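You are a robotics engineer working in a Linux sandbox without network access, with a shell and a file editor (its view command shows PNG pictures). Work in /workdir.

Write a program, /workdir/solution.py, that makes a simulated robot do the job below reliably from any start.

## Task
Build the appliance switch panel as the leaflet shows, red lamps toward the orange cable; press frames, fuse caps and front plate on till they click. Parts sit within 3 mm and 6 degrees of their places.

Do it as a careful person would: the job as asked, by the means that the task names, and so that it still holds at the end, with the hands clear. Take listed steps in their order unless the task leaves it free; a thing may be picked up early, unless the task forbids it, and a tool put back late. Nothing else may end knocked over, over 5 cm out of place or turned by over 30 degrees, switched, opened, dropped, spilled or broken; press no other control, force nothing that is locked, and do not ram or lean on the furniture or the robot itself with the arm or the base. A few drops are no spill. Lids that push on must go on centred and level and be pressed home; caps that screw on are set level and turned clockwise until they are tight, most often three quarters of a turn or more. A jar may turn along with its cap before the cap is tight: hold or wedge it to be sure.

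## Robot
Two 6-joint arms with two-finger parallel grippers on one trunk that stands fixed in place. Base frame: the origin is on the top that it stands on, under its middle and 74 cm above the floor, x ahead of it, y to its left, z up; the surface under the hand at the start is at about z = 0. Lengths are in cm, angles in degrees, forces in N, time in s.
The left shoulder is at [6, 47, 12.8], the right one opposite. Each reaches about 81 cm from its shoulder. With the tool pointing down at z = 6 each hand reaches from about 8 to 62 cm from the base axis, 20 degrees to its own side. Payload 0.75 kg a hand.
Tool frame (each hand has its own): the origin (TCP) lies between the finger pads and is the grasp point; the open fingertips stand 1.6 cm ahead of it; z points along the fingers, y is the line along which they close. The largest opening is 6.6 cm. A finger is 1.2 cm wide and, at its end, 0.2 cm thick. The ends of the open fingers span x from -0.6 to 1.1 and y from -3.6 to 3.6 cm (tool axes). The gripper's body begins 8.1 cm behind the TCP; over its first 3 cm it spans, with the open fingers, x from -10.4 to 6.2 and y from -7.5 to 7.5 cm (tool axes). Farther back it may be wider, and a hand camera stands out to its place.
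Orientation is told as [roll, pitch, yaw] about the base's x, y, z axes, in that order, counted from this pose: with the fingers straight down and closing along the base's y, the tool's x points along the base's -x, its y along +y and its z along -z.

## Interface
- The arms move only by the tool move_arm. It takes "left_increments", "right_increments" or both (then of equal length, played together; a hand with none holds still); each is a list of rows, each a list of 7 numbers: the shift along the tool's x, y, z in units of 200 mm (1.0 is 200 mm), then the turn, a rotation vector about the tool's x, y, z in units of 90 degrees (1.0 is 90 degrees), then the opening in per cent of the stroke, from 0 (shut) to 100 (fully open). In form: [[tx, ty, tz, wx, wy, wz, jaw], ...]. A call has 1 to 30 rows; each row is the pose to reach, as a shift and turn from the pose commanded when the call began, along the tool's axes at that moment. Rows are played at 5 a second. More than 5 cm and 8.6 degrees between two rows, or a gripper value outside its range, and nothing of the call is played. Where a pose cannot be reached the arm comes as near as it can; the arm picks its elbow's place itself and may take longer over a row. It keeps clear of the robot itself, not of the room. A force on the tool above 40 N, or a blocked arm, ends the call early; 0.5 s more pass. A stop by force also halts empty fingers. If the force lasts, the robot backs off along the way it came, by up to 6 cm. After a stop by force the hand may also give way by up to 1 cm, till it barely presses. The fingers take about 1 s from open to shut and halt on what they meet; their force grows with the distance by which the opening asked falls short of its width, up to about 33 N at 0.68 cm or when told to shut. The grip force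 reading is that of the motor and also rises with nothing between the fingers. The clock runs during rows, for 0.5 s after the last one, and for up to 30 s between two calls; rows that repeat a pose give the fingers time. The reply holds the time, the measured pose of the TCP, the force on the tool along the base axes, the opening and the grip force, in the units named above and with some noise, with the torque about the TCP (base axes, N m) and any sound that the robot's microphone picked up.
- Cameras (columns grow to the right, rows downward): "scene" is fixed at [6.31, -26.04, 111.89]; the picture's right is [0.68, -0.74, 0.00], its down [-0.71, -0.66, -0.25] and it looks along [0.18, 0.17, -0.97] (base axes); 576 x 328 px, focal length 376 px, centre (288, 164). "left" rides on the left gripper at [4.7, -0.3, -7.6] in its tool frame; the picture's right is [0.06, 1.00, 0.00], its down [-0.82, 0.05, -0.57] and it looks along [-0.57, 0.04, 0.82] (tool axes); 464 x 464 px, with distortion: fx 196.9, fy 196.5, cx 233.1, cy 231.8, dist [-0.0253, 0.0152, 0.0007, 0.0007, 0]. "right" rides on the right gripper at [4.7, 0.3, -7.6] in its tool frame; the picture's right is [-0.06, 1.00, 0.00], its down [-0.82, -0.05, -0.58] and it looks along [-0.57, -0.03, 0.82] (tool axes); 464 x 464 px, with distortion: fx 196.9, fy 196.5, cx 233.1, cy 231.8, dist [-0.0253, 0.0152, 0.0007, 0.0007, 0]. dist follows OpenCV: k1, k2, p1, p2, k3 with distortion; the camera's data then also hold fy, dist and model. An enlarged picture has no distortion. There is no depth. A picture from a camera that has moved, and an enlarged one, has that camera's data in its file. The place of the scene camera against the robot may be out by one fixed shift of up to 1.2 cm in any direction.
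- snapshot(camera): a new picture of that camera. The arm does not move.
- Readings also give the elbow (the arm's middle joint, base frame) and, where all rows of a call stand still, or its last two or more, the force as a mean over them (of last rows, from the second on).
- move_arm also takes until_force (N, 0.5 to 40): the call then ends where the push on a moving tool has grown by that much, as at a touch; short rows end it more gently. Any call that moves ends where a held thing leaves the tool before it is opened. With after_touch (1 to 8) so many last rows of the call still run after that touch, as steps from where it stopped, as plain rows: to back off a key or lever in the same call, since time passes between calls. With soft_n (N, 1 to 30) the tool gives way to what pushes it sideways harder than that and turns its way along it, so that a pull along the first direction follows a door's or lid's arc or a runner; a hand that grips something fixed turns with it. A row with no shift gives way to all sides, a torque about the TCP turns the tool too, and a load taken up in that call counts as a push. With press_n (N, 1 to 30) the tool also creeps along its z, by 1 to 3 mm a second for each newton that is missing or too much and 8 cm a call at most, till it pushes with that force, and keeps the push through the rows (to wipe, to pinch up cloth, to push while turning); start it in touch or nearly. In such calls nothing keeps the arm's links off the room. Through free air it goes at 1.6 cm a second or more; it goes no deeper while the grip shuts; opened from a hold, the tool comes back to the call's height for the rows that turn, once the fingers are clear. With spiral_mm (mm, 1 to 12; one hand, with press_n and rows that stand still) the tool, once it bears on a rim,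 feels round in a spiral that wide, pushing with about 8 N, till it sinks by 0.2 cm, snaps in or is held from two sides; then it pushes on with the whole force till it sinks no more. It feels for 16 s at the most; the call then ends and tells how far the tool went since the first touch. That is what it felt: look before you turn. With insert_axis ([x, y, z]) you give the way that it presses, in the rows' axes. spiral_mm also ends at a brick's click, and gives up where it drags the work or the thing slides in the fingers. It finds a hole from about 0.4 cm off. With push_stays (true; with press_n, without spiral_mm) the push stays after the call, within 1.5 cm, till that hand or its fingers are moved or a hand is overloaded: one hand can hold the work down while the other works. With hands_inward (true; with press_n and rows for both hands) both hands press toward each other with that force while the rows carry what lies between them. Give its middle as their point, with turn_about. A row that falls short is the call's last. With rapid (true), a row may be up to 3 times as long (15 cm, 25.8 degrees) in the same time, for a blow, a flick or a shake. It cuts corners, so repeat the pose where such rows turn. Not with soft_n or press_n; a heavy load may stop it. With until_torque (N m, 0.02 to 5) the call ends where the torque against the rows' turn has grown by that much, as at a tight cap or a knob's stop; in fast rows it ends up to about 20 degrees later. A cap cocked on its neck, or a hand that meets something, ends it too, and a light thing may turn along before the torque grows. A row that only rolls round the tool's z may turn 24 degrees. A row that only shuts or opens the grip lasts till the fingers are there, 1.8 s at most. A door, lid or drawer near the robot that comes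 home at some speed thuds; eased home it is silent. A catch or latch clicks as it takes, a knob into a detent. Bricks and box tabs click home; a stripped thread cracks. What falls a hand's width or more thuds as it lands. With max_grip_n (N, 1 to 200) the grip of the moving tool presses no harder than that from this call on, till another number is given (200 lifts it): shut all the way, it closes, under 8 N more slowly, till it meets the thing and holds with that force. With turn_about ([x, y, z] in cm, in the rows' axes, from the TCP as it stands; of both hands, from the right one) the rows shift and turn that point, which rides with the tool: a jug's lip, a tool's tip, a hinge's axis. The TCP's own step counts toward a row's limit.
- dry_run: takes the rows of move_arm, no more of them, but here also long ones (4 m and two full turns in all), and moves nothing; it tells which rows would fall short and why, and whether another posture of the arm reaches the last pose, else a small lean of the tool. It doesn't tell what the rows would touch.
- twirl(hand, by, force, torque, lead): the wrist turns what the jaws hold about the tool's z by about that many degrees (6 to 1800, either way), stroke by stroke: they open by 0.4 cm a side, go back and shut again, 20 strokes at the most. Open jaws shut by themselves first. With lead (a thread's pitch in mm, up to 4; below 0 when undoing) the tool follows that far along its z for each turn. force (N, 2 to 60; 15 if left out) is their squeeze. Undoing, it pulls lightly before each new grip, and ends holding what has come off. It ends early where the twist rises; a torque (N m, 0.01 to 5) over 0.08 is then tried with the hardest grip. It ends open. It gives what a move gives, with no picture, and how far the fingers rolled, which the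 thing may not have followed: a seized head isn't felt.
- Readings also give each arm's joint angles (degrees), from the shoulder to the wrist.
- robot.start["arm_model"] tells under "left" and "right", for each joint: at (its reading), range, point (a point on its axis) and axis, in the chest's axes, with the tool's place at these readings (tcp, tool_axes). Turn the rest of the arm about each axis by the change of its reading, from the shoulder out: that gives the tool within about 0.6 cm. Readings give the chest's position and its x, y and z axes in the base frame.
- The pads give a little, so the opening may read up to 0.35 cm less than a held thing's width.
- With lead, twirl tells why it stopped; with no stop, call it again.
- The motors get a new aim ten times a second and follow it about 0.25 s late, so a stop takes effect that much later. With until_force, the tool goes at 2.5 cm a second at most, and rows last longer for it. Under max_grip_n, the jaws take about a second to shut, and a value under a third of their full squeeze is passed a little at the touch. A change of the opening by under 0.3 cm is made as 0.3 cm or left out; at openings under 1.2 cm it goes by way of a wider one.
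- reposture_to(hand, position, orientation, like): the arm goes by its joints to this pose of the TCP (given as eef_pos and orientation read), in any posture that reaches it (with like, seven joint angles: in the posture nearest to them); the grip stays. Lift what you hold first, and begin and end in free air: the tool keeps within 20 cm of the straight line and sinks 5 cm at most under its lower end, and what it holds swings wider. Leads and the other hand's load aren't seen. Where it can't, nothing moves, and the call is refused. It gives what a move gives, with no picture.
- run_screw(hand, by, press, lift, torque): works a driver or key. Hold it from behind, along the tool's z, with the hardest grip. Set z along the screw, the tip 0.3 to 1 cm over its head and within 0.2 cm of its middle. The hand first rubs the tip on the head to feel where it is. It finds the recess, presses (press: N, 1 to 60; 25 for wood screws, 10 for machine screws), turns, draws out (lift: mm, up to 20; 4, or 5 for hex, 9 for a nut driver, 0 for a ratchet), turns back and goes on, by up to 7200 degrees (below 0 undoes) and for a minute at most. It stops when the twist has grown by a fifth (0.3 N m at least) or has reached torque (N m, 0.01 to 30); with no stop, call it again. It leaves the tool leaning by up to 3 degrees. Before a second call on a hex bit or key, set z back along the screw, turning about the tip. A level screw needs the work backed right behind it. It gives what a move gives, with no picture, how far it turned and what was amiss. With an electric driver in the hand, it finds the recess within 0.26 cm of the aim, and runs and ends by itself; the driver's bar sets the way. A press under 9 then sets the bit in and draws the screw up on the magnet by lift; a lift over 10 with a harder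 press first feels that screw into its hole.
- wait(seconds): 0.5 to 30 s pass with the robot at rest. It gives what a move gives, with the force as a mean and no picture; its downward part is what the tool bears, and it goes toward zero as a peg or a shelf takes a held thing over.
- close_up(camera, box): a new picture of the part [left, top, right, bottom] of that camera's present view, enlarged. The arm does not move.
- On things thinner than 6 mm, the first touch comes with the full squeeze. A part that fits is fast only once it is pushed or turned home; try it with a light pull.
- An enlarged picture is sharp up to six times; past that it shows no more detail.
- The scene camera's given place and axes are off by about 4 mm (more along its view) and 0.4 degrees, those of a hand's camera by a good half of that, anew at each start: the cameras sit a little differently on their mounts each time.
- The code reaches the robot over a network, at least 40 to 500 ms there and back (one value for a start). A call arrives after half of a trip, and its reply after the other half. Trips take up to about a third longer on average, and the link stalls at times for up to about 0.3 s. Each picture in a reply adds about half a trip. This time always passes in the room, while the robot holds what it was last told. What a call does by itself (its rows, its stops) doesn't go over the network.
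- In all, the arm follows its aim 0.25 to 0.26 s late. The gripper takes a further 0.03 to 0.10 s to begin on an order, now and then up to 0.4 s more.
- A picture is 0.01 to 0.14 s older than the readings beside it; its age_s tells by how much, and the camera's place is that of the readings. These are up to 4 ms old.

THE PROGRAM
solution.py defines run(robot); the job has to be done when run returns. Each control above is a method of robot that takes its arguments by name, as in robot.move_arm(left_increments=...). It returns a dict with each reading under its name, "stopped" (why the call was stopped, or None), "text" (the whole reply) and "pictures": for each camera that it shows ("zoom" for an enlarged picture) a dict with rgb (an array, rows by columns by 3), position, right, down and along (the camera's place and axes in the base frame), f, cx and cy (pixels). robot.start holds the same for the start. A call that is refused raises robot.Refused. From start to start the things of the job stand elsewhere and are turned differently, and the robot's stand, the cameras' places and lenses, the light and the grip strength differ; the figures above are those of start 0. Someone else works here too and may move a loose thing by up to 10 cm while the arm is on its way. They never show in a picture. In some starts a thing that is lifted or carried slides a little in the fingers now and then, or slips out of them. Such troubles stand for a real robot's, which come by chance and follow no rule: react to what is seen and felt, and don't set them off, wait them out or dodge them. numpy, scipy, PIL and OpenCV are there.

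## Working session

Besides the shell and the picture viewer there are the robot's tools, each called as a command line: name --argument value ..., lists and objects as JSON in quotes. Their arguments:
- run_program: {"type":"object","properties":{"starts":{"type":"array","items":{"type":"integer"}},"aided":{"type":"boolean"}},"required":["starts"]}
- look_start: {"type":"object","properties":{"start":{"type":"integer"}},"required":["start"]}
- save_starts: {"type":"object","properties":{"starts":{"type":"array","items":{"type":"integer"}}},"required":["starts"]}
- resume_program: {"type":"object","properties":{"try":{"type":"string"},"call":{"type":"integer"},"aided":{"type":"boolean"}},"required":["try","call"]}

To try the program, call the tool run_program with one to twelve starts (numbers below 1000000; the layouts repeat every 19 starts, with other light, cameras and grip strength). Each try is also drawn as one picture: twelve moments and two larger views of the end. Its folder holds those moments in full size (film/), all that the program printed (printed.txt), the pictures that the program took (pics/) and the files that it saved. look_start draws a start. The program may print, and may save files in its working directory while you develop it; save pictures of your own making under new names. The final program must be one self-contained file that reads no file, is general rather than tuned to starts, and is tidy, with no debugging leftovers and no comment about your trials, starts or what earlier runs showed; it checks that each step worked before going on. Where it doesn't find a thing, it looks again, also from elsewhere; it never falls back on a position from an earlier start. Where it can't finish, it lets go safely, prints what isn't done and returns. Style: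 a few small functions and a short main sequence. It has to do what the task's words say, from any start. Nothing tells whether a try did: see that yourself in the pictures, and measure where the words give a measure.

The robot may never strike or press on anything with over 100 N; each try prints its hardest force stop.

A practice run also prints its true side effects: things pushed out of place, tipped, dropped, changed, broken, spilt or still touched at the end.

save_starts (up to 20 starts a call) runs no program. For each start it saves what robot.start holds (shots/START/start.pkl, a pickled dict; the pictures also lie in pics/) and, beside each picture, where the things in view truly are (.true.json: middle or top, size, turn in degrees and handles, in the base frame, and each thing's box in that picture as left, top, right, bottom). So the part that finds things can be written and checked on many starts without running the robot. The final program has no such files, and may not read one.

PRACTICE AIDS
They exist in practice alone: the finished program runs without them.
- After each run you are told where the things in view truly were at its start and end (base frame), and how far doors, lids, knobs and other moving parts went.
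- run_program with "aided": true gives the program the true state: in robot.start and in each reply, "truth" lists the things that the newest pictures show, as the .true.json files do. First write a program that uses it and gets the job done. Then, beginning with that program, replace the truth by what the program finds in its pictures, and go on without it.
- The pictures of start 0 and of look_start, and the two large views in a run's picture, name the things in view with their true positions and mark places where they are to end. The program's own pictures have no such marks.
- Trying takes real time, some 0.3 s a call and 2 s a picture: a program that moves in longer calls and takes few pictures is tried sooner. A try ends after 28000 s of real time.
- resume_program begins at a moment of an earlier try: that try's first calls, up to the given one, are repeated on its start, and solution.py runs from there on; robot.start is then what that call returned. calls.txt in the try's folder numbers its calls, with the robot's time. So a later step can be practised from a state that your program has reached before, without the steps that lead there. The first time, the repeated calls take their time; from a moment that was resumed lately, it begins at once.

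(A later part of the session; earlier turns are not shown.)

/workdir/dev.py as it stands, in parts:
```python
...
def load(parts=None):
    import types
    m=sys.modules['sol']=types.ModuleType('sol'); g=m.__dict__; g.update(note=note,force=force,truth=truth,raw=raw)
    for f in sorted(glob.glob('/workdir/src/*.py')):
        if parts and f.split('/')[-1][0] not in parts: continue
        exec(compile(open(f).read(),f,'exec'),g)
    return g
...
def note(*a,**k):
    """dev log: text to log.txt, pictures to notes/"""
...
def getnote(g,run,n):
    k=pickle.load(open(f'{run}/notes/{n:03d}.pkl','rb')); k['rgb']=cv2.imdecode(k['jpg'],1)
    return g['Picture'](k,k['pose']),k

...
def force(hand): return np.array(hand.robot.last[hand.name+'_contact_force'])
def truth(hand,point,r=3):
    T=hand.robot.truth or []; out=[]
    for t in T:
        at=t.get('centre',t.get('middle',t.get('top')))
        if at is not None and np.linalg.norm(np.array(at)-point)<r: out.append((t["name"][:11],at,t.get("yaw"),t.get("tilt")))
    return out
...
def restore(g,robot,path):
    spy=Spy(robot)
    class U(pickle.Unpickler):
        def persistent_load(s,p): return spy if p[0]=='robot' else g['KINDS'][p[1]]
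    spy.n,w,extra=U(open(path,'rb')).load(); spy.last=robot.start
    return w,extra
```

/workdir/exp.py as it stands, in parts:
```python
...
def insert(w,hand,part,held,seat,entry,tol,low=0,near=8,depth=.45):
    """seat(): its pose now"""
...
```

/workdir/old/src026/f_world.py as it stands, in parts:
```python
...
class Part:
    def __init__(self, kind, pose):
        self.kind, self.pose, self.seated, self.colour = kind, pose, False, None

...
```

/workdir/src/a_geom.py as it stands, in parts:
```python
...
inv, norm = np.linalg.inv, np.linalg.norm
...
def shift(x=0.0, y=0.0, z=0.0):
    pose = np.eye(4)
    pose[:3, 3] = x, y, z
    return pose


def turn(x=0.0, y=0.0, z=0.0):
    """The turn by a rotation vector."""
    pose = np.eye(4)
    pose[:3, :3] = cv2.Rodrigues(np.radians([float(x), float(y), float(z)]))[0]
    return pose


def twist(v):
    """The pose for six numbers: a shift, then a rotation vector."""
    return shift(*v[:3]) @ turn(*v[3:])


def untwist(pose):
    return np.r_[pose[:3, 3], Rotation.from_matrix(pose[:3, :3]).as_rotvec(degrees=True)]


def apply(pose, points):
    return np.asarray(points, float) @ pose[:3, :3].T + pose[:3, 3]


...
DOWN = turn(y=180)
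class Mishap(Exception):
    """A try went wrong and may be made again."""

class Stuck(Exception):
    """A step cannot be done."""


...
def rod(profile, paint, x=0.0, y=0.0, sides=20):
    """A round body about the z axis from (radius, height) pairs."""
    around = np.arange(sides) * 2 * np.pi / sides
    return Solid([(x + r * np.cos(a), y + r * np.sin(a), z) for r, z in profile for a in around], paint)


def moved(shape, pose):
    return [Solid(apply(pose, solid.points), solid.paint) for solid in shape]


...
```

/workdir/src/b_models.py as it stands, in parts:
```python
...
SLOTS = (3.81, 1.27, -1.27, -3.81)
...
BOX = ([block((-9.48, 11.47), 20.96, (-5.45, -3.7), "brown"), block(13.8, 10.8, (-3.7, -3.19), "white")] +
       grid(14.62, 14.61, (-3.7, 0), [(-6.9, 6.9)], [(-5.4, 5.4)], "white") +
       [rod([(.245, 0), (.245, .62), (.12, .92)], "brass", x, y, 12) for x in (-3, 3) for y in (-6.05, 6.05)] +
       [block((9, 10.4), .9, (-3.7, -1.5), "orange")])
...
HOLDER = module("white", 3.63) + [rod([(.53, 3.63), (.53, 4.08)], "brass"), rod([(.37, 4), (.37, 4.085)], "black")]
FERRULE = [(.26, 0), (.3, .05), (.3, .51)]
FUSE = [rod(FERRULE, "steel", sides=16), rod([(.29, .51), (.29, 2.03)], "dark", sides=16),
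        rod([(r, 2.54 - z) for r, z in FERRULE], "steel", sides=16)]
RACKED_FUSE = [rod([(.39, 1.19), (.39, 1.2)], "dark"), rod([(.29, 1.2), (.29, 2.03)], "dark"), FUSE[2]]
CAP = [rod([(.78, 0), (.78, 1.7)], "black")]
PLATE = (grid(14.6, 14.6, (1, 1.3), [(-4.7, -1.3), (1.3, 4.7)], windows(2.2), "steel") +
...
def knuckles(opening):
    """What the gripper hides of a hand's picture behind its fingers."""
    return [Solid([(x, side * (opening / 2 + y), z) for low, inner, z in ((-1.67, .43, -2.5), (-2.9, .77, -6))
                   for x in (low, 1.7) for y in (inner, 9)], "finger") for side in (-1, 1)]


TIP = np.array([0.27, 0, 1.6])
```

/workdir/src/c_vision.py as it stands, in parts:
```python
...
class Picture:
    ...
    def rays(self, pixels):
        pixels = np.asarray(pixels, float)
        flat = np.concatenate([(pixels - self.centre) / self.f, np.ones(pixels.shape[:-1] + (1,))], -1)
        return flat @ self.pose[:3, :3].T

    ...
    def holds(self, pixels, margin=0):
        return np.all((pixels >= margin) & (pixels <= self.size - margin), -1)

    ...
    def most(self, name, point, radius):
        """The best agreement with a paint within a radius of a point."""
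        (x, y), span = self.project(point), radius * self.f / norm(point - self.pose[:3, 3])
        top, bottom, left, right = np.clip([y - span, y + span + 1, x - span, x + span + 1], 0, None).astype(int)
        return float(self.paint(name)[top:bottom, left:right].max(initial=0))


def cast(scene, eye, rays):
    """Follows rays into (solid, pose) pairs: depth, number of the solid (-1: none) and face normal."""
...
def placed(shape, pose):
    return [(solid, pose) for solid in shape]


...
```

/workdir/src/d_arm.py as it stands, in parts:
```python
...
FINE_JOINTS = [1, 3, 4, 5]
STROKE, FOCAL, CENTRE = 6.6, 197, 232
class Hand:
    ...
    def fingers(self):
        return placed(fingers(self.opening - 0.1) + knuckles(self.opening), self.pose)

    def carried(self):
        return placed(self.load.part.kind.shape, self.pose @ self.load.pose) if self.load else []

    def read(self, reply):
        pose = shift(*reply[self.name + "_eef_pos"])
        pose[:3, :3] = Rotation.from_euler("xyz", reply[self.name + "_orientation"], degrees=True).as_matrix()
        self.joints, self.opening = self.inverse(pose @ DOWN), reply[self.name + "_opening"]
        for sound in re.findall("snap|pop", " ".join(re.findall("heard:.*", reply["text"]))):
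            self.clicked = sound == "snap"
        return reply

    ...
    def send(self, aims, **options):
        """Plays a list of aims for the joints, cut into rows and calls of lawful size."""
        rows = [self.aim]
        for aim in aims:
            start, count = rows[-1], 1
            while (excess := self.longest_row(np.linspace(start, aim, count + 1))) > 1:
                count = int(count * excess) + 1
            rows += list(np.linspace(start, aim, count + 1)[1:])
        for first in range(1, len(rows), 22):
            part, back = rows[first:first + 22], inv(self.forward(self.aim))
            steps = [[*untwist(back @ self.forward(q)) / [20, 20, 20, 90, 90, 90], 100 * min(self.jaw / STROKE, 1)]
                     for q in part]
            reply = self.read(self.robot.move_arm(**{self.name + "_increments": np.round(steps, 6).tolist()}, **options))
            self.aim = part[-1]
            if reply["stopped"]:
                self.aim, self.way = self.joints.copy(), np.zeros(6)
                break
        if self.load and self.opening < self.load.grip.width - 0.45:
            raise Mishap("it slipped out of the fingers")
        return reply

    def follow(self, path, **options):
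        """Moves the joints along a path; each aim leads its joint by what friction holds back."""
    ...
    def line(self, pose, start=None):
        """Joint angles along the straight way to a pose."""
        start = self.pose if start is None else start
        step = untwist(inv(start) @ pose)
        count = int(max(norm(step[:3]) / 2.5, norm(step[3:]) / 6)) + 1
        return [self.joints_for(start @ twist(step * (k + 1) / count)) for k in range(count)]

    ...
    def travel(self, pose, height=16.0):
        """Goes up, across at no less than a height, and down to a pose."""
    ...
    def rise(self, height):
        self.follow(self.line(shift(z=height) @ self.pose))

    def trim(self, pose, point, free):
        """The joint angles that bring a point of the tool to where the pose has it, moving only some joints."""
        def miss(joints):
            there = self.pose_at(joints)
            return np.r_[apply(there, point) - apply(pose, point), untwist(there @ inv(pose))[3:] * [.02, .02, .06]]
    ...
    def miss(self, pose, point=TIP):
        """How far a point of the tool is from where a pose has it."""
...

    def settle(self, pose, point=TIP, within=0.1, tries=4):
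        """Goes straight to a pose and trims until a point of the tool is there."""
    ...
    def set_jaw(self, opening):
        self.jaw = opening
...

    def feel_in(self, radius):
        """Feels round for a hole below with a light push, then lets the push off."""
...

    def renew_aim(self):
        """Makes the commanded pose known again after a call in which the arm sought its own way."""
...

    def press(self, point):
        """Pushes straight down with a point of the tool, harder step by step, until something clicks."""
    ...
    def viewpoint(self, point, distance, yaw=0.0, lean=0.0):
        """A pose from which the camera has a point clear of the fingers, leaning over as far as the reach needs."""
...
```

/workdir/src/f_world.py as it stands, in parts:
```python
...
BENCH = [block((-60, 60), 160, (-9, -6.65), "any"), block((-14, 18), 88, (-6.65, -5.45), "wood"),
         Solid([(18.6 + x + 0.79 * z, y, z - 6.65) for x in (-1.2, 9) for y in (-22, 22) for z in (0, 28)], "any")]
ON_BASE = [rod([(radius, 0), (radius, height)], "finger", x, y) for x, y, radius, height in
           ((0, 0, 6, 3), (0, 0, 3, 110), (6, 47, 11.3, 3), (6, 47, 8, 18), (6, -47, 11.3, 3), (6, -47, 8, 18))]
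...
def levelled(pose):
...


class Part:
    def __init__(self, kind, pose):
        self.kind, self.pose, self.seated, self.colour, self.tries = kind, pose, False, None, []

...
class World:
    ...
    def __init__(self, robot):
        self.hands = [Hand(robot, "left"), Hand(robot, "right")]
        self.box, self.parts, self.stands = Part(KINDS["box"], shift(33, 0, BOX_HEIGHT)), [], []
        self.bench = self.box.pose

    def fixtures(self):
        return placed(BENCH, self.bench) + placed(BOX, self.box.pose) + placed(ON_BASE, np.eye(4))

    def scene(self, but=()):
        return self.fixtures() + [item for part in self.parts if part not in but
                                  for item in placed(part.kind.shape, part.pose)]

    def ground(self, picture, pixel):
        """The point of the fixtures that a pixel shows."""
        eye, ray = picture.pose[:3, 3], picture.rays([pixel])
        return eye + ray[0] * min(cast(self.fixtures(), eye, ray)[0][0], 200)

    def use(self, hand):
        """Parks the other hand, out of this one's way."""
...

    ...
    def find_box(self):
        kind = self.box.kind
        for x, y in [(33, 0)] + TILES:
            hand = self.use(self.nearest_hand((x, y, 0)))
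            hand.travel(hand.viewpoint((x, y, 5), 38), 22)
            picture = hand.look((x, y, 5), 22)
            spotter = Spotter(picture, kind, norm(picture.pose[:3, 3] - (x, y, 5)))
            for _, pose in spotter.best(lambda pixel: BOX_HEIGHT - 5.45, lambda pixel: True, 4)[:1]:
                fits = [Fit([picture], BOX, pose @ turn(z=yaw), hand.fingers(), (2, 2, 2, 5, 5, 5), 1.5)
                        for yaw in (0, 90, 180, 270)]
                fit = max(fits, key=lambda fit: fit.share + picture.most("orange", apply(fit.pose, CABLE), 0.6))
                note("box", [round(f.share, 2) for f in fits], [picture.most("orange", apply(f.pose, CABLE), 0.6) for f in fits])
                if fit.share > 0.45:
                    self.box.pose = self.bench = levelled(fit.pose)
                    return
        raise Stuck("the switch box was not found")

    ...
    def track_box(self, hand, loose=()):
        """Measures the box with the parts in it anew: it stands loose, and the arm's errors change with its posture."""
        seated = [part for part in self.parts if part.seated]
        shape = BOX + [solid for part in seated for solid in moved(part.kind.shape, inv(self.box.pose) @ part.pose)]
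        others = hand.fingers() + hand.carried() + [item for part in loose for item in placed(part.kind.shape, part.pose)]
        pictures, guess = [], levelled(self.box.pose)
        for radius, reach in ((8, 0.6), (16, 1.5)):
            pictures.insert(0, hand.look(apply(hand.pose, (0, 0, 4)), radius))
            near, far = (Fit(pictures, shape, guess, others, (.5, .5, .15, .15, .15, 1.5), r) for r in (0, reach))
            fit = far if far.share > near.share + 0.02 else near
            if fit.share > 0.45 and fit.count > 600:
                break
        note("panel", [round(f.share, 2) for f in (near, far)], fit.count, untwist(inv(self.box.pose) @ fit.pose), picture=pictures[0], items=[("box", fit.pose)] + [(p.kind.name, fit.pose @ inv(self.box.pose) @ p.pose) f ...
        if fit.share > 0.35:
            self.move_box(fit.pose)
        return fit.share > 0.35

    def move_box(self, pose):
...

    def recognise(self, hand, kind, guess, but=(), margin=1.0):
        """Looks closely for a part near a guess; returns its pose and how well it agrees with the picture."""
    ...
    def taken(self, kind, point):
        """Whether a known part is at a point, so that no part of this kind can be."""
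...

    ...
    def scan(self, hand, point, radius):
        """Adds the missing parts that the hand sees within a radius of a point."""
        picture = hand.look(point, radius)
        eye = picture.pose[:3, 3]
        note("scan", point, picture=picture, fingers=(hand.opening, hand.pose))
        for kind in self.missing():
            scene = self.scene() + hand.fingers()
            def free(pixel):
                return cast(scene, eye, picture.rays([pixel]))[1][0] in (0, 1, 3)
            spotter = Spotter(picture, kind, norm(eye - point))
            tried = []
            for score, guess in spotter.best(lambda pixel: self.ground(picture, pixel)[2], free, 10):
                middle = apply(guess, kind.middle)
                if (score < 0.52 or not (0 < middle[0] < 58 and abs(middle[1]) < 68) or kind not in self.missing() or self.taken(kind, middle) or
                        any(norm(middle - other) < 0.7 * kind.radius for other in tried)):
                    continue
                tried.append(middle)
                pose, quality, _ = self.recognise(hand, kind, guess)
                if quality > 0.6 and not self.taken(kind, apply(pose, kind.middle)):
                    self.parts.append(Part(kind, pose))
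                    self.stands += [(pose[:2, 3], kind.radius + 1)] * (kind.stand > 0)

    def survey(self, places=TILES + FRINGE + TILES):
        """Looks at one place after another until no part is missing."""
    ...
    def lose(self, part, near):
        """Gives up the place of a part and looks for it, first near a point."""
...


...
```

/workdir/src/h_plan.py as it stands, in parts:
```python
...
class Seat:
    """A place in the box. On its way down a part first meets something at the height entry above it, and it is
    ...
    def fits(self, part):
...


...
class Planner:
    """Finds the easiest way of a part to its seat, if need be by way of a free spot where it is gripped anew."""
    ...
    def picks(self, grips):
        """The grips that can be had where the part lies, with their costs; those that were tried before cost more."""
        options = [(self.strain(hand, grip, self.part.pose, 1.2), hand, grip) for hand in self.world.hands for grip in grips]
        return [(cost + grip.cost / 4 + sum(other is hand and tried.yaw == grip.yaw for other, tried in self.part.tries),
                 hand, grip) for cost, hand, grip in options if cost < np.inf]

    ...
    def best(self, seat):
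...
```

View /workdir/pics/m.png

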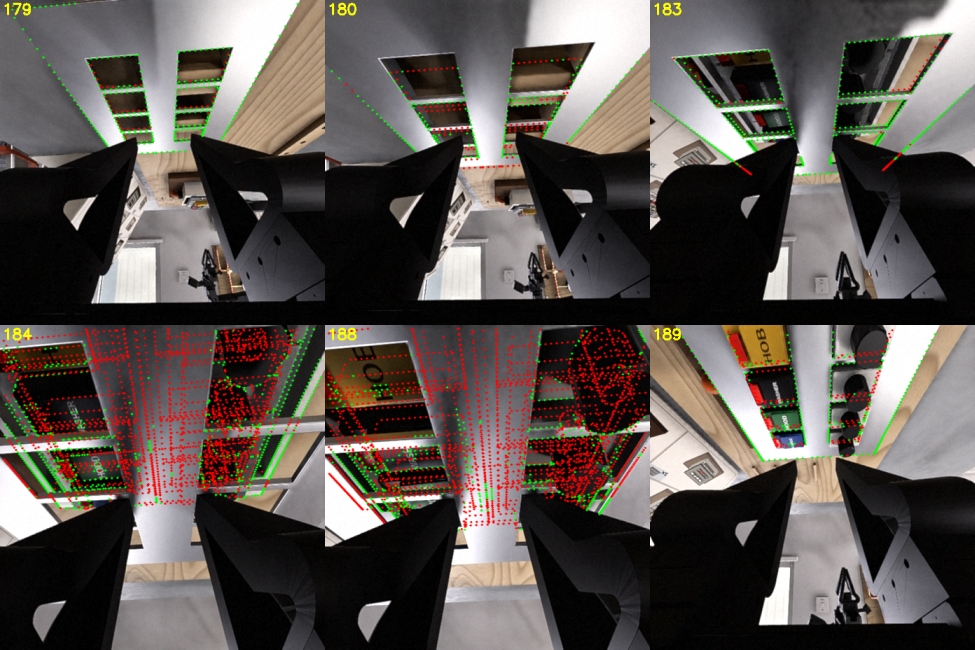

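```bash
cd /workdir && cat > /tmp/b1.py <<'E'
import sys,re,glob,numpy as np,collections
np.set_printoptions(precision=2,suppress=True)
D=collections.defaultdict(list)
for f in sorted(glob.glob('runs/'+sys.argv[1]+'/log.txt')):
    prev=''
    for l in open(f):
        if l.startswith('click'): prev=l
        if l.startswith('PLAN'): prev=''
        m=re.match(r'seated ([a-z ]+) ([\d.]+) \[(.*)\]',l)
        if m: D[m[1]+(' clicked' if 'True' in prev else '')].append([float(m[2])]+[float(x) for x in m[3].split()])
        m=re.match(r'recognise ([a-z ]+) \[(.*)\] \S+ \S+ (\S+) (\S+)',l)
        if m and float(m[4])>.55: D['rec '+m[1]].append([float(m[4])]+[float(x) for x in m[2].split()][2:]+[float(m[3])])
for k,v in sorted(D.items()):
    v=np.array(v); print(k,len(v),np.median(v,0),np.percentile(np.abs(v-np.median(v,0)),90,axis=0))
E
python3 /tmp/b1.py '026*'; grep -E "cap|plate|frame|fuse" truth_all.txt | head -20 | cut -c1-200
```

```text
black switch 11 [ 0.66 -0.05 -0.03 -0.01  0.27  0.12  0.09] [0.14 0.18 0.07 0.09 1.31 0.29 0.39]
blue switch 12 [ 0.72 -0.02 -0.06  0.   -0.46 -0.08 -0.01] [0.08 0.1  0.12 0.04 2.41 0.12 0.34]
cap 51 [ 0.64  0.01  0.02  0.24 -0.31 -0.37 -0.07] [0.09 0.1  0.1  0.14 1.46 2.9  0.95]
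cap clicked 41 [ 0.67  0.    0.    0.13 -0.18 -0.33 -0.17] [0.07 0.12 0.12 0.14 1.39 2.06 0.97]
frame 25 [ 0.42  0.01  0.    0.09 -0.1  -0.16  0.08] [0.16 0.1  0.17 0.07 2.03 0.71 0.76]
frame clicked 23 [ 0.41  0.    0.   -0.03  0.06 -0.05  0.01] [0.14 0.02 0.04 0.1  1.26 0.46 0.41]
fuse 48 [ 0.6  -0.03  0.03  0.16  0.25  0.03 -0.01] [0.09 0.13 0.15 0.08 1.26 1.07 0.48]
fuse module 48 [ 0.65  0.01  0.01  0.01 -0.23  0.05  0.02] [0.17 0.09 0.14 0.08 1.12 0.28 0.54]
green switch 11 [ 0.64 -0.03  0.    0.   -0.09 -0.01 -0.04] [0.09 0.05 0.13 0.06 2.58 0.39 0.46]
plate 16 [ 0.71  0.01 -0.01  0.11  0.01 -0.24  0.08] [0.52 0.42 0.19 0.72 1.44 1.79 1.73]
plate clicked 6 [ 0.82 -0.01 -0.01 -0.07 -0.04 -0.05  0.3 ] [0.08 0.03 0.03 0.03 0.11 0.18 0.22]
rec black switch 37 [0.77 2.21 0.7 ] [0.16 1.01 0.22]
rec blue switch 36 [0.76 2.1  0.79] [0.18 1.21 0.19]
rec cap 122 [0.66 2.16 0.76] [0.23 0.19 0.08]
rec frame 75 [0.8  2.35 0.87] [0.08 0.15 0.16]
rec fuse module 143 [0.72 3.38 0.8 ] [0.12 0.25 0.15]
rec green switch 34 [0.69 3.14 0.78] [0.14 1.29 0.13]
rec plate 28 [0.82 4.05 0.67] [0.26 0.35 0.28]
rec racked fuse 156 [0.71 3.18 0.77] [0.13 0.16 0.13]
rec yellow switch 46 [0.73 2.77 0.8 ] [0.14 1.39 0.14]
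yellow switch 11 [ 0.73  0.02  0.02 -0.02  0.19 -0.02 -0.14] [0.18 0.07 0.06 0.03 0.88 0.1  0.36]
    cartridge fuse [23.0, -35.9, 2.5] [0.6, 0.6, 2.5] -90.0 0 [1.2, 3.7] 
    cartridge fuse [23.0, -32.3, 2.5] [0.6, 0.6, 2.5] -90.0 0 [1.2, 3.7] 
    cartridge fuse [23.0, -28.7, 2.5] [0.6, 0.6, 2.5] -90.0 0 [1.2, 3.7] 
    cartridge fuse [23.0, -25.1, 2.5] [0.6, 0.6, 2.5] -90.0 0 [1.2, 3.7] 
    fuse cap [27.7, -29.2, 2.1] [1.6, 1.6, 1.7] -90.0 0 [1.2, 2.9] 
    fuse cap [27.7, -24.0, 2.1] [1.6, 1.6, 1.7] -90.0 0 [1.2, 2.9] 
    fuse module [31.2, -49.8, 3.3] [2.5, 5.0, 4.1] -121.0 0 [1.2, 5.3] 
    fuse module [34.3, -24.0, 3.3] [2.5, 5.0, 4.1] -86.0 0 [1.2, 5.3] 
    fuse module [34.5, -29.1, 3.3] [2.5, 5.0, 4.1] -72.0 0 [1.2, 5.3] 
    fuse module [47.5, -32.2, 3.3] [2.5, 5.0, 4.1] 90.0 0 [1.2, 5.3] 
    grid frame [36.7, 12.0, 2.3] [13.4, 5.7, 0.6] -90.0 0 [2.0, 2.6] 
    grid frame [45.5, 12.0, 2.3] [13.4, 5.7, 0.6] -90.0 0 [2.0, 2.6] 
    cartridge fuse [23.0, -15.1, 2.5] [0.6, 0.6, 2.5] -90.0 0 [1.2, 3.7] 
    front plate [45.5, -32.5, 3.9] [14.6, 14.6, 1.3] -90.0 0 [3.2, 4.5] 
    fuse cap [27.7, -29.6, 2.1] [1.6, 1.6, 1.7] -90.0 0 [1.2, 2.9] 
    fuse cap [27.7, -24.4, 2.1] [1.6, 1.6, 1.7] -90.0 0 [1.2, 2.9] 
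    fuse cap [27.7, -19.2, 2.1] [1.6, 1.6, 1.7] -90.0 0 [1.2, 2.9] 
    fuse cap [27.7, -14.0, 2.1] [1.6, 1.6, 1.7] -90.0 0 [1.2, 2.9] 
    fuse module [33.5, -36.6, 3.3] [2.5, 5.0, 4.1] -65.0 0 [1.2, 5.3] 
    fuse module [33.6, -25.5, 3.3] [2.5, 5.0, 4.1] -49.0 0 [1.2, 5.3] 
```

```bash
cd /workdir && cat > /tmp/b2.py <<'E'
import sys; sys.path.insert(0,'/workdir')
from dev import *
import re
g=load(); globals().update({k:v for k,v in g.items() if k[0]!='_'}); cv2.setNumThreads(1)
def samples(what,after):
    out=[]
    for run in sorted(glob.glob('runs/026*')):
        prev=''
        for l in open(run+'/log.txt'):
            if l.startswith(('click','PLAN')): prev=l
            m=re.match(r'seated '+what+r' ([\d.]+) \[(.*)\] #(\d+)',l)
            if m and after in prev:
                p,k=getnote(g,run,int(m[3])); out.append((p,k['found']@inv(twist(np.array([float(x) for x in m[2].split()]))),k))
    return out[::2]
S=samples('cap','True')
for name,shape in [(f'r{r} h{h}',[rod([(r,0),(r,h)],'black',sides=s)]) for r,h,s in ((.78,1.7,20),(.79,1.7,20),(.8,1.7,20),(.81,1.7,20),(.79,1.75,20),(.8,1.75,20))]:
    F=[Fit([p],shape,P,placed(HOLDER,P@shift(z=-3.63))+placed(fingers(k['fingers'][0]),k['fingers'][1]),(.2,.2,.4,1,1,.1),.3) for p,P,k in S]
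    print(name,np.mean([f.share for f in F]).round(3),np.median([untwist(inv(P)@f.pose) for f,(p,P,k) in zip(F,S)],0))
S=samples('fuse','PLAN')
for r in (.3,.31,.32):
    FE=[(r-.04,0),(r,.05),(r,.51)]; shape=[rod(FE,'steel',sides=16),rod([(r-.01,.51),(r-.01,2.03)],'dark',sides=16),rod([(a,2.54-z) for a,z in FE],'steel',sides=16)]
    F=[Fit([p],shape,P,placed(HOLDER,P@shift(z=-2.45))+placed(fingers(k['fingers'][0]),k['fingers'][1]),(.2,.2,.4,1,1,.1),.3) for p,P,k in S]
    print(r,np.mean([f.share for f in F]).round(3),np.median([untwist(inv(P)@f.pose) for f,(p,P,k) in zip(F,S)],0))
E
python3 /tmp/b2.py
```

```text
r0.78 h1.7 0.643 [ 0.01  0.01  0.21 -0.12 -0.18 -0.  ]
r0.79 h1.7 0.634 [ 0.01  0.    0.09  0.01 -0.05 -0.  ]
r0.8 h1.7 0.609 [ 0.02 -0.01 -0.1   0.01 -0.    0.  ]
r0.81 h1.7 0.575 [ 0.03 -0.03 -0.24 -0.    0.02 -0.  ]
r0.79 h1.75 0.601 [ 0.01 -0.    0.02 -0.01 -0.04  0.  ]
r0.8 h1.75 0.6 [ 0.02 -0.01 -0.14  0.02  0.04  0.  ]
0.3 0.605 [-0.04  0.04  0.26  0.11 -0.04  0.  ]
0.31 0.634 [-0.   -0.01  0.04  0.12 -0.08  0.  ]
0.32 0.649 [ 0.04 -0.08 -0.2   0.04 -0.09 -0.  ]
```

```bash
cd /workdir && python3 - <<'E'
import re
def sub(f,a,b,n=1):
    s=open(f).read(); assert s.count(a)>=1,(f,a); open(f,'w').write(s.replace(a,b) if n==0 else s.replace(a,b,n))
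sub('src/b_models.py','FERRULE = [(.26, 0), (.3, .05), (.3, .51)]','FERRULE = [(.27, 0), (.312, .05), (.312, .51)]')
sub('src/b_models.py','(.29, .51), (.29, 2.03)','(.3, .51), (.3, 2.03)')
sub('src/b_models.py','(.29, 1.2), (.29, 2.03)','(.3, 1.2), (.3, 2.03)')
sub('src/b_models.py','rod([(.78, 0), (.78, 1.7)]','rod([(.795, 0), (.795, 1.7)]')
f='src/f_world.py'
sub(f,'self.kind, self.pose, self.seated, self.colour, self.tries = kind, pose, False, None, []','self.kind, self.pose, self.seated, self.colour = kind, pose, False, None')
sub(f,'''        self.bench = self.box.pose

    def fixtures(self):
        return placed(BENCH, self.bench) + placed(BOX, self.box.pose) + placed(ON_BASE, np.eye(4))

    def scene(self, but=()):
        return self.fixtures() + [item for part in self.parts if part not in but
                                  for item in placed(part.kind.shape, part.pose)]

    def ground(self, picture, pixel):
        """The point of the fixtures that a pixel shows."""
        eye, ray = picture.pose[:3, 3], picture.rays([pixel])
        return eye + ray[0] * min(cast(self.fixtures(), eye, ray)[0][0], 200)
''','''        self.bench, self.failures = self.box.pose, []

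    def panel(self):
        """The box and the parts that sit in it, as one shape."""
        return BOX + [solid for part in self.parts if part.seated
                      for solid in moved(part.kind.shape, inv(self.box.pose) @ part.pose)]

    def scene(self, but=()):
        return (placed(BENCH, self.bench) + placed(BOX, self.box.pose) + placed(ON_BASE, np.eye(4)) +
                [item for part in self.parts if part not in but for item in placed(part.kind.shape, part.pose)])

    def levels(self, picture):
        """A function that tells how high the bench or the panel is where a pixel shows it."""
        eye, scene = picture.pose[:3, 3], self.scene([part for part in self.parts if not part.seated])
        def level(pixel):
            ray = picture.rays([pixel])
            return eye[2] + ray[0, 2] * min(cast(scene, eye, ray)[0][0], 200)
        return level

    def failed_at(self, kind, point):
        """The hands and grips with which a part at about this point could not be taken."""
        return [(hand, grip) for other, at, hand, grip in self.failures if other is kind and norm(at - point) < 1]
''')
sub(f,'''                    self.box.pose = self.bench = levelled(fit.pose)
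                    return''','''                    return self.move_box(levelled(fit.pose))''')
sub(f,'''fits = [Fit([picture], BOX, pose @ turn(z=yaw), hand.fingers(), (2, 2, 2, 5, 5, 5), 1.5)
                        for yaw in (0, 90, 180, 270)]''','''fits = [Fit([picture], self.panel(), pose @ turn(z=yaw), hand.fingers() + hand.carried(),
                            (2, 2, 2, 5, 5, 5), 1.5) for yaw in (0, 90, 180, 270)]''')
sub(f,'''        seated = [part for part in self.parts if part.seated]
        shape = BOX + [solid for part in seated for solid in moved(part.kind.shape, inv(self.box.pose) @ part.pose)]
''','''        seated = [part for part in self.parts if part.seated]
        shape = self.panel()
''')
sub(f,'''spotter.best(
            lambda pixel: self.ground(picture, pixel)[2], lambda pixel: norm(pixel - near[0]) < near[1], 4)[:2]''','''spotter.best(
            self.levels(picture), lambda pixel: norm(pixel - near[0]) < near[1], 4)[:2]''')
sub(f,'spotter.best(lambda pixel: self.ground(picture, pixel)[2], free, 10)','spotter.best(self.levels(picture), free, 10)')
sub(f,'''                        any(norm(middle - other) < 0.7 * kind.radius for other in tried)):''','''                        any(norm(middle - other) < 0.7 * kind.radius for other in tried) or len(self.failed_at(kind, middle)) > 2):''')
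sub('src/h_plan.py','''        return [(cost + grip.cost / 4 + sum(other is hand and tried.yaw == grip.yaw for other, tried in self.part.tries),
                 hand, grip) for cost, hand, grip in options if cost < np.inf]''','''        failed = [(hand, grip.yaw) for hand, grip in self.world.failed_at(self.kind, self.part.middle)]
        return [(cost + grip.cost / 4 + failed.count((hand, grip.yaw)), hand, grip)
                for cost, hand, grip in options if cost < np.inf]''')
E
cat > src/i_job.py <<'E'
# ---------------------------------------------------------------- handling the parts

class Load:
    """A part between the fingers, its pose in the tool's frame, and where it was taken from."""

    def __init__(self, hand, part, grip):
        x, _, z = apply(inv(hand.pose) @ part.pose @ grip.pose, TIP) - TIP
        self.hand, self.part, self.grip, self.pose = hand, part, grip, shift(x, 0, z) @ inv(grip.pose)
        self.origin, self.origin_kind = part.pose, part.kind
        self.measure((.15, .05, .005), 0.3)
        part.kind = KINDS[part.kind.family]

    def measure(self, spread=(.005, .05, .3), reach=0.8):
        """Sees where the part is in the fingers; once it is gripped, it is likeliest to slide downward."""
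        hand, kind, pose = self.hand, self.part.kind, self.hand.pose @ self.pose
        picture = hand.look(apply(pose, kind.middle), 1.1 * kind.radius + 0.4)
        pads = hand.pose @ shift(*TIP) @ turn(y=np.degrees(np.arctan2(-hand.pose[2, 0], -hand.pose[2, 2])))
        shape = moved(kind.shape, inv(pads) @ pose)
        firm = Fit([picture], shape, pads, hand.fingers(), (*spread, .4, .3, .4), reach)
        loose = max((Fit([picture], shape, pads @ turn(y=swing), hand.fingers(), (.6, .1, .6, .4, 8, .4), 0.8)
                     for swing in ((0,) if firm.share > 0.33 else (0, -15, 15, -30, 30))), key=lambda fit: fit.share)
        fit = loose if loose.share > firm.share + 0.15 else firm
        self.pose = inv(hand.pose) @ fit.pose @ inv(pads) @ pose
        note("held", round(firm.share, 2), untwist(inv(pads) @ firm.pose), round(loose.share, 2), untwist(inv(pads) @ loose.pose), "LOOSE" * (fit is loose), picture=picture, found=hand.pose @ self.pose, kind=kind.name, fingers=(hand.opening, hand.pose), before=pose)

    def tool_for(self, pose, height=0.0):
        return shift(z=height) @ pose @ inv(self.pose)

    def above(self, pose):
        return (self.hand.pose @ self.pose)[2, 3] - pose[2, 3]


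def fuse_colour(picture, part):
    toward = picture.pose[:3, 3] - part.middle
    side = toward - part.pose[:3, 2] * (toward @ part.pose[:3, 2])
    red = picture.most("red", apply(part.pose, (0, 0, 1.6)) + 0.3 * side / norm(side), 0.12)
    note("colour", red)
    return "red" if red > 0.35 else "brown"


def approach(world, hand, part, grip, seat):
    """Puts the open fingers round a part, looking twice on the way; says whether the plan for it still holds."""
    hand.jaw = min(grip.width + 1.4, STROKE)
    hand.travel(part.pose @ grip.pose @ shift(z=-5))
    pose, quality, picture = world.recognise(hand, part.kind, part.pose, [part])
    if quality < 0.5:
        raise Lost("it is not where it was seen")
    change, part.pose = untwist(inv(part.pose) @ pose), pose
    if seat.colour:
        part.colour = fuse_colour(picture, part)
    if norm(change[:3]) > 1.5 or norm(change[3:]) > 12 or not seat.fits(part):
        return False
    hand.settle(part.pose @ grip.pose @ shift(z=-1.6), within=0.2)
    pose, quality, _ = world.recognise(hand, part.kind, part.pose, [part], 0.3)
    if quality > 0.5:
        change, part.pose = untwist(inv(part.pose) @ pose), pose
        if norm(change[:3]) > 0.6:
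            raise Mishap("it has moved")
    hand.settle(part.pose @ grip.pose)
    if norm(hand.miss(part.pose @ grip.pose)) > 0.5:
        note("miss", hand.miss(part.pose @ grip.pose))
        raise Mishap("the fingers do not get round it")
    return True


def lift(hand, part, grip):
    hand.set_jaw(0)
    note("shut", hand.opening, hand.miss(part.pose @ grip.pose))
    if abs(hand.opening - grip.width + 0.1) > 0.35:
        hand.set_jaw(grip.width + 1.4)
        raise Mishap("the fingers did not close on it")
    hand.load = Load(hand, part, grip)
    hand.rise(3)
    hand.load.measure()


def let_go(hand, play):
    load, hand.load = hand.load, None
    load.part.pose = hand.pose @ load.pose
    hand.set_jaw(load.grip.width + play)
    hand.rise(4)


def set_down(hand, pose):
    load = hand.load
    hand.travel(load.tool_for(pose, 2.5))
    load.measure()
    hand.settle(load.tool_for(pose, 1.5), load.pose[:3, 3], 0.15)
    hand.follow(hand.line(load.tool_for(pose, -0.15)))
    let_go(hand, 1.2)
    load.part.pose = pose


def aim_at(world, hand, target, height, within):
    """Brings the held part to a height over its seat, after a new look at both."""
    load = hand.load
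    load.measure()
    if not world.track_box(hand):
        raise Astray("the box is not where it was")
    pose = world.box.pose @ target
    hand.settle(load.tool_for(pose, height), load.pose[:3, 3], within, 6)
    note("over", untwist(inv(pose) @ hand.pose @ load.pose), force(hand))
    return pose


def enter(world, hand, seat, target):
    """Lowers the held part into its seat, feeling for the way in if it catches."""
    load = hand.load
    for _ in range(3):
        pose, foot = aim_at(world, hand, target, seat.entry + 0.3, 0.08), load.pose[:3, 3]
        hand.follow([hand.trim(load.tool_for(pose, seat.entry - 0.6), foot, FINE_JOINTS)])
        note("peck", hand.miss(load.tool_for(pose), foot), force(hand))
        if load.above(pose) < seat.entry - 0.3:
            hand.follow(hand.line(load.tool_for(pose, seat.drop - 0.15)))
            note("down", hand.miss(load.tool_for(pose), foot), force(hand))
        if load.above(pose) > seat.drop + 0.33:
            hand.feel_in(0.25 if seat.colour else 0.4)
            note("felt", hand.miss(load.tool_for(pose), foot), force(hand))
        if load.above(pose) < seat.drop + 0.4 or hand.clicked:
            return
        hand.rise(seat.entry + 1.2 - load.above(pose))
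        hand.renew_aim()
    raise Mishap("it does not go in")


def cover(world, hand, seat, target):
    """Lowers the plate over the caps, as far as the fingers in its windows allow."""
    aim_at(world, hand, target, seat.entry + 0.3, 0.08)
    pose, load = aim_at(world, hand, target, seat.drop + 0.3, 0.06), hand.load
    hand.settle(load.tool_for(pose, seat.drop), load.pose[:3, 3], 0.06)
    note("cover", untwist(inv(pose) @ hand.pose @ load.pose), force(hand))


def locate(world, hand, part, target):
    """Looks for a part at its seat and round it; returns how well it was seen and how far it is from the seat."""
    world.track_box(hand, [part])
    pose, others = world.box.pose @ target, world.scene([part]) + hand.fingers()
    picture = hand.look(apply(pose, part.kind.middle), 1.1 * part.kind.radius + 0.8)
    home, away = (Fit([picture], part.kind.shape, pose, others, spread, reach)
                  for spread, reach in (((.1, .1, .1, 1.5, 1.5, 1.5), 0.2), ((.6, .6, .8, 6, 6, 6), 1.5)))
    fit = away if away.share > home.share + 0.08 else home
    part.pose = fit.pose
    note("seated", part.kind.name, home.share, untwist(inv(pose) @ home.pose), away.share, untwist(inv(pose) @ away.pose), "AWAY" * (fit is away), picture=picture, found=fit.pose, kind=part.kind.name, fingers=(hand.opening, hand.pose))
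    note("   truth", apply(pose, part.kind.middle), truth(hand, apply(pose, part.kind.middle), 2))
    off = untwist(inv(pose) @ fit.pose)
    return fit.share, norm(off[:2]) < 0.35 and off[2] < 0.5 and norm(off[3:5]) < 6


def lies_in(world, hand, part, target):
    """Whether a part lies in its seat; where the first look leaves doubt, it is looked at from above."""
    share, near = locate(world, hand, part, target)
    for yaw in (0, -60 * hand.side):
        if near and share > (0.25 if part.kind.name == "frame" else 0.45):
            return True
        hand.travel(hand.viewpoint(part.middle, 20, yaw))
        share, near = locate(world, hand, part, target)
    if share < 0.4:
        raise Lost("it is not to be seen at its seat")
    return near


def press_home(hand, seat, pose, grip):
    """Presses on the middle of a part with the lowest corner of the fingertips."""
    tilt = grip.tilt or -6
    corner = np.array([0.819 if tilt < 0 else -0.256, 0, 1.6])
    tool = pose @ shift(z=seat.kind.corners[:, 2].max()) @ turn(z=grip.yaw) @ turn(y=tilt) @ DOWN @ shift(*-corner)
    hand.set_jaw(seat.spread)
    if norm(hand.miss(tool, corner)[:2]) > 2.5:
        hand.travel(shift(z=3) @ tool)
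    hand.settle(shift(z=0.6) @ tool, corner)
    hand.follow([hand.trim(tool, corner, FINE_JOINTS)])
    note("touch", hand.miss(tool, corner), force(hand))
    hand.press(corner)
    note("click", hand.clicked, hand.miss(tool, corner))
    hand.rise(4)


def install(world, hand, seat, target):
    """Carries the held part to its seat, puts it in, and presses it home if it has to click."""
    part, grip, hand.clicked = hand.load.part, hand.load.grip, False
    hand.travel(hand.load.tool_for(world.box.pose @ target, seat.entry + 1.2))
    (cover if seat.drop > 1 else enter)(world, hand, seat, target)
    let_go(hand, 0.3 if seat.drop > 1 else 0.7)
    hand.renew_aim()
    for _ in range(4):
        if seat.spread is not None and hand.clicked:
            world.track_box(hand, [part])
            break
        if not lies_in(world, hand, part, target):
            raise Mishap("it lies beside its seat")
        if seat.spread is None:
            break
        press_home(hand, seat, world.box.pose @ target, grip)
    else:
        raise Mishap("it does not click")
    part.pose, part.seated = world.box.pose @ target, True


def recover(world, hand, part, mishap):
    """Frees a hand after a mishap, and finds again what has been lost."""
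    load = hand.load
    if load and hand.empty():
        hand.load = None
    hand.rise(3)
    hand.renew_aim()
    if hand.load:
        set_down(hand, load.origin)
        part.kind = load.origin_kind
    elif load or isinstance(mishap, Lost):
        world.lose(part, hand.pose[:3, 3] if load else part.middle)
    if isinstance(mishap, Astray):
        world.find_box()


def choose(world, seat):
    """The nearest part for a seat that a hand can take, and the move to make with it."""
    for again in (False, True):
        if again:
            world.failures.clear()
            world.survey()
        for part in sorted(filter(seat.fits, world.parts), key=lambda part: norm(part.middle - world.box.middle)):
            if move := Planner(world, part).best(seat):
                return part, move
    raise Stuck("no part for it could be found and reached")


def fill(world, seat):
    """Brings a fitting part to a seat."""
    for _ in range(14):
        part, move = choose(world, seat)
        hand, place = move.hand, (part.kind, part.middle)
        note("PLAN", seat.name, part.middle, move.hand.name, move.grip.tilt, move.grip.width, move.cost, move.final, move.target[:3, 3])
        try:
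            if approach(world, world.use(hand), part, move.grip, seat):
                lift(hand, part, move.grip)
                if move.final:
                    return install(world, hand, seat, move.target)
                set_down(hand, move.target)
        except Mishap as mishap:
            note("MISHAP", mishap)
            world.failures.append((*place, hand, move.grip))
            recover(world, hand, part, mishap)
    raise Stuck("it failed too often")


LEAFLET = ([Seat("frame", (x, 0, 0), 0.92, spread=4.7) for x in (3, -3)] +
           [Seat(colour + " switch", (3, y, -1.55), 2.15) for colour, y in zip(("blue", "green", "black", "yellow"), SLOTS)] +
           [Seat("fuse module", (-3, y, -1.55), 2.15) for y in SLOTS] +
           [Seat("fuse", (-3, y, 0.9), 1.63, 0.2, colour=colour) for colour, y in zip(("brown", "red", "brown", "red"), SLOTS)] +
           [Seat("cap", (-3, y, 2.08), 1.35, spread=0) for y in SLOTS] +
           [Seat("plate", (0, 0, 0), 2.8, 1.5, spread=0)])
E
python3 - <<'E'
def sub(f,a,b,n=1):
    s=open(f).read(); assert s.count(a)>=1,(f,a); open(f,'w').write(s.replace(a,b,n))
sub('/workdir/src/a_geom.py','''class Stuck(''','''class Lost(Mishap):
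    """A part has to be looked for."""


class Astray(Mishap):
    """The box has to be looked for."""


class Stuck(''')
sub('/workdir/src/d_arm.py','''        if self.load and self.opening < self.load.grip.width - 0.45:
''','''        if self.load and self.empty():
''')
sub('/workdir/src/d_arm.py','''    def read(self, reply):''','''    def empty(self):
        return not self.load or self.opening < self.load.grip.width - 0.45

    def read(self, reply):''')
E
cat > /tmp/r1.py <<'E'
import sys; sys.path.insert(0,'/workdir')
from dev import *
import re
g=load(); globals().update({k:v for k,v in g.items() if k[0]!='_'}); cv2.setNumThreads(1)
g['note']=lambda *a,**k: out.append(a)
class R: start={}; Refused=Exception
class FH:
    def __init__(s,p,k): s.p,s.k=p,k
    def look(s,*a): return s.p
    def fingers(s): o,P=s.k['fingers']; return placed(fingers(o-.1)+knuckles(o),P)
n=0
for run in sorted(glob.glob('runs/026*')):
    w=None; first=True
    for l in open(run+'/log.txt'):
        m=re.match(r'saved (s\d+)',l)
        if m: w,_=restore(g,R,f'{run}/{m[1]}.pkl'); w.failures=[]
        if l.startswith('PLAN'): first=True
        m=re.match(r'recognise ([a-z ]+) \[(.*)\] (\S+) (\S+) (\S+) (\S+) #(\d+)',l)
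        if m and w:
            q=(float(m[5])+float(m[6]))/2; n+=1
            if m[1]=='plate' or q<.5 or n%25==0:
                p,k=getnote(g,run,int(m[7])); out=[]; kind=KINDS[m[1]]
                part=min((x for x in w.parts if x.kind.family==kind.family),key=lambda x:norm(x.pose[:3,3]-k['guess'][:3,3]))
                t=time.time(); pose,Q,_=w.recognise(FH(p,k),kind,k['guess'],[part],1.0 if first else .3)
                print(run[14:],m[7],m[1],'1st' if first else '2nd',m[5],m[6],'->',out[0][5],f'Q {Q:.2f}',(apply(pose,kind.middle)-apply(k['guess'],kind.middle)),f'{time.time()-t:.1f}s')
            first=False
E
python3 /tmp/r1.py
```

```text
Traceback (most recent call last):
  File "/tmp/r1.py", line 24, in <module>
    t=time.time(); pose,Q,_=w.recognise(FH(p,k),kind,k['guess'],[part],1.0 if first else .3)
                            ~~~~~~~~~~~^^^^^^^^^^^^^^^^^^^^^^^^^^^^^^^^^^^^^^^^^^^^^^^^^^^^^
  File "/workdir/src/f_world.py", line 161, in recognise
    note("recognise", kind.name, apply(pose, kind.middle), round(angle(pose[:3, 2], (0, 0, 1))), round(heading(pose)), f"{score:.2f} {share:.2f}", picture=picture, guess=guess, found=pose, kind=kind.name, fingers=(hand.opening, hand.pose))
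                                                                                                                                                                                                                      ^^^^^^^^^^^^
AttributeError: 'FH' object has no attribute 'opening'
```

```bash
cd /workdir && sed -i "s/def __init__(s,p,k): s.p,s.k=p,k/def __init__(s,p,k): s.p,s.k=p,k; s.opening,s.pose=k['fingers']/" /tmp/r1.py && python3 /tmp/r1.py
```

```text
0 124 racked fuse 1st 0.81 0.69 -> 0.79 0.77 Q 0.78 [ 0.12  0.15 -0.04] 0.1s
0 186 plate 1st 0.54 0.54 -> 0.63 0.73 Q 0.68 [ 0.04  0.05 -0.11] 0.5s
0 187 plate 2nd 0.30 0.58 -> 0.69 0.79 Q 0.74 [ 0.02 -0.36  0.03] 0.3s
10 67 black switch 1st 0.57 0.70 -> 0.57 0.70 Q 0.63 [ 0.15  0.02 -0.06] 0.4s
10 161 cap 1st 0.71 0.68 -> 0.72 0.70 Q 0.71 [ 0.14 -0.14  0.09] 0.1s
10 171 plate 1st 0.50 0.57 -> 0.69 0.79 Q 0.74 [ 0.22 -0.16  0.03] 0.2s
10 172 plate 2nd 0.48 0.60 -> 0.67 0.77 Q 0.72 [-0.02 -0.61  0.08] 0.4s
12 63 green switch 1st -0.00 0.05 -> -0.00 0.05 Q -0.38 [ 0.02 -0.4   0.03] 0.1s
12 105 fuse module 2nd 0.63 0.57 -> 0.63 0.57 Q 0.60 [ 0.04  0.03 -0.08] 0.4s
12 194 plate 1st 0.51 0.53 -> 0.65 0.75 Q 0.70 [ 0.11  0.01 -0.04] 0.2s
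12 195 plate 2nd 0.51 0.56 -> 0.64 0.74 Q 0.69 [-0.05 -0.62  0.06] 0.4s
13 32 frame 2nd 0.89 0.79 -> 0.89 0.79 Q 0.84 [-0.    0.   -0.01] 0.5s
13 85 yellow switch 2nd 0.21 0.54 -> 0.21 0.66 Q 0.43 [-0.01  0.1  -0.1 ] 0.3s
13 117 fuse module 1st 0.90 0.71 -> 0.91 0.71 Q 0.81 [ 0.06  0.04 -0.04] 0.4s
13 193 plate 1st 0.48 0.53 -> 0.60 0.70 Q 0.65 [ 0.03  0.08 -0.11] 0.2s
13 194 plate 2nd 0.50 0.54 -> 0.58 0.68 Q 0.63 [-0.   -0.55  0.11] 0.4s
15 59 blue switch 1st 0.79 0.80 -> 0.79 0.80 Q 0.79 [0.18 0.06 0.06] 0.4s
15 73 black switch 1st 0.07 0.00 -> 0.06 0.00 Q -0.42 [ 0.02 -0.01  0.  ] 0.1s
15 148 cap 2nd 0.80 0.44 -> 0.80 0.56 Q 0.68 [ 0.15 -0.29 -0.35] 0.1s
15 187 plate 1st 0.53 0.54 -> 0.68 0.78 Q 0.73 [ 0.25 -0.12  0.03] 0.2s
15 188 plate 2nd 0.47 0.59 -> 0.70 0.80 Q 0.75 [-0.04 -0.61  0.1 ] 0.3s
18 69 black switch 1st 0.07 0.07 -> 0.07 0.07 Q -0.31 [-1.28 -0.01 -0.05] 0.2s
18 91 fuse module 1st 0.88 0.64 -> 0.88 0.64 Q 0.76 [ 0.05 -0.17  0.07] 0.4s
18 190 plate 1st 0.50 0.55 -> 0.62 0.72 Q 0.67 [ 0.14 -0.02 -0.03] 0.3s
18 191 plate 2nd 0.47 0.57 -> 0.63 0.73 Q 0.68 [-0.02 -0.57  0.06] 0.4s
2 58 black switch 1st 0.03 0.01 -> 0.02 0.01 Q -0.43 [-0.24 -0.23  0.09] 0.1s
2 111 racked fuse 1st 0.67 0.69 -> 0.66 0.71 Q 0.69 [ 0.12 -0.08  0.05] 0.1s
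3 81 fuse module 2nd 0.76 0.64 -> 0.76 0.64 Q 0.70 [-0.02 -0.03 -0.06] 0.4s
3 177 plate 1st 0.41 0.52 -> 0.64 0.74 Q 0.69 [ 0.19 -0.01 -0.04] 0.2s
3 179 plate 2nd 0.73 0.93 -> 0.83 0.93 Q 0.88 [-0.26 -0.03  0.96] 0.4s
3 180 plate 1st 0.40 0.53 -> 0.63 0.73 Q 0.68 [ 0.15 -0.02 -0.  ] 0.2s
3 182 plate 2nd 0.72 0.93 -> 0.83 0.93 Q 0.88 [-0.09  0.02  0.99] 0.4s
3 183 plate 1st 0.41 0.52 -> 0.63 0.73 Q 0.68 [0.18 0.01 0.  ] 0.2s
3 185 plate 2nd 0.74 0.93 -> 0.83 0.93 Q 0.88 [-0.13  0.04  0.96] 0.4s
3 186 plate 1st 0.48 0.52 -> 0.62 0.72 Q 0.67 [ 0.13 -0.05  0.  ] 0.2s
3 188 plate 2nd 0.73 0.93 -> 0.83 0.93 Q 0.88 [-0.26 -0.12  1.13] 0.4s
3 189 plate 1st 0.52 0.53 -> 0.62 0.72 Q 0.67 [ 0.16 -0.05  0.02] 0.2s
3 190 plate 2nd 0.39 0.57 -> 0.62 0.72 Q 0.67 [-0.01 -0.61  0.07] 0.3s
4 92 fuse module 1st 0.84 0.84 -> 0.84 0.85 Q 0.85 [ 0.01 -0.2   0.05] 0.4s
4 181 cap 1st 0.73 0.69 -> 0.78 0.71 Q 0.75 [ 0.34  0.35 -0.02] 0.1s
4 191 plate 1st 0.52 0.57 -> 0.68 0.78 Q 0.73 [0.23 0.03 0.02] 0.2s
4 192 plate 2nd 0.39 0.59 -> 0.69 0.79 Q 0.74 [ 0.   -0.58  0.08] 0.3s
5 113 racked fuse 2nd 0.61 0.58 -> 0.60 0.55 Q 0.58 [ 0.03 -0.09 -0.14] 0.1s
5 181 plate 1st 0.50 0.55 -> 0.66 0.76 Q 0.71 [-0.14  0.1  -0.05] 0.2s
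5 182 plate 2nd 0.47 0.59 -> 0.49 0.59 Q 0.54 [ 0.01 -0.21  0.05] 0.4s
7 62 green switch 2nd 0.70 0.54 -> 0.70 0.54 Q 0.62 [ 0.   -0.01 -0.01] 0.4s
7 150 cap 2nd 0.69 0.67 -> 0.69 0.63 Q 0.66 [ 0.07 -0.13 -0.21] 0.1s
7 179 plate 1st 0.53 0.55 -> 0.68 0.78 Q 0.73 [ 0.15 -0.03 -0.01] 0.2s
7 180 plate 2nd 0.41 0.61 -> 0.70 0.80 Q 0.75 [-0.05 -0.64  0.08] 0.4s
9 101 fuse module 1st 0.92 0.70 -> 0.92 0.71 Q 0.82 [0.14 0.05 0.04] 0.4s
9 179 plate 1st 0.31 0.74 -> 0.64 0.74 Q 0.69 [ 0.16  0.02 -0.09] 0.2s
9 180 plate 2nd 0.19 0.52 -> 0.69 0.79 Q 0.74 [-0.01 -0.01 -0.  ] 0.3s
```

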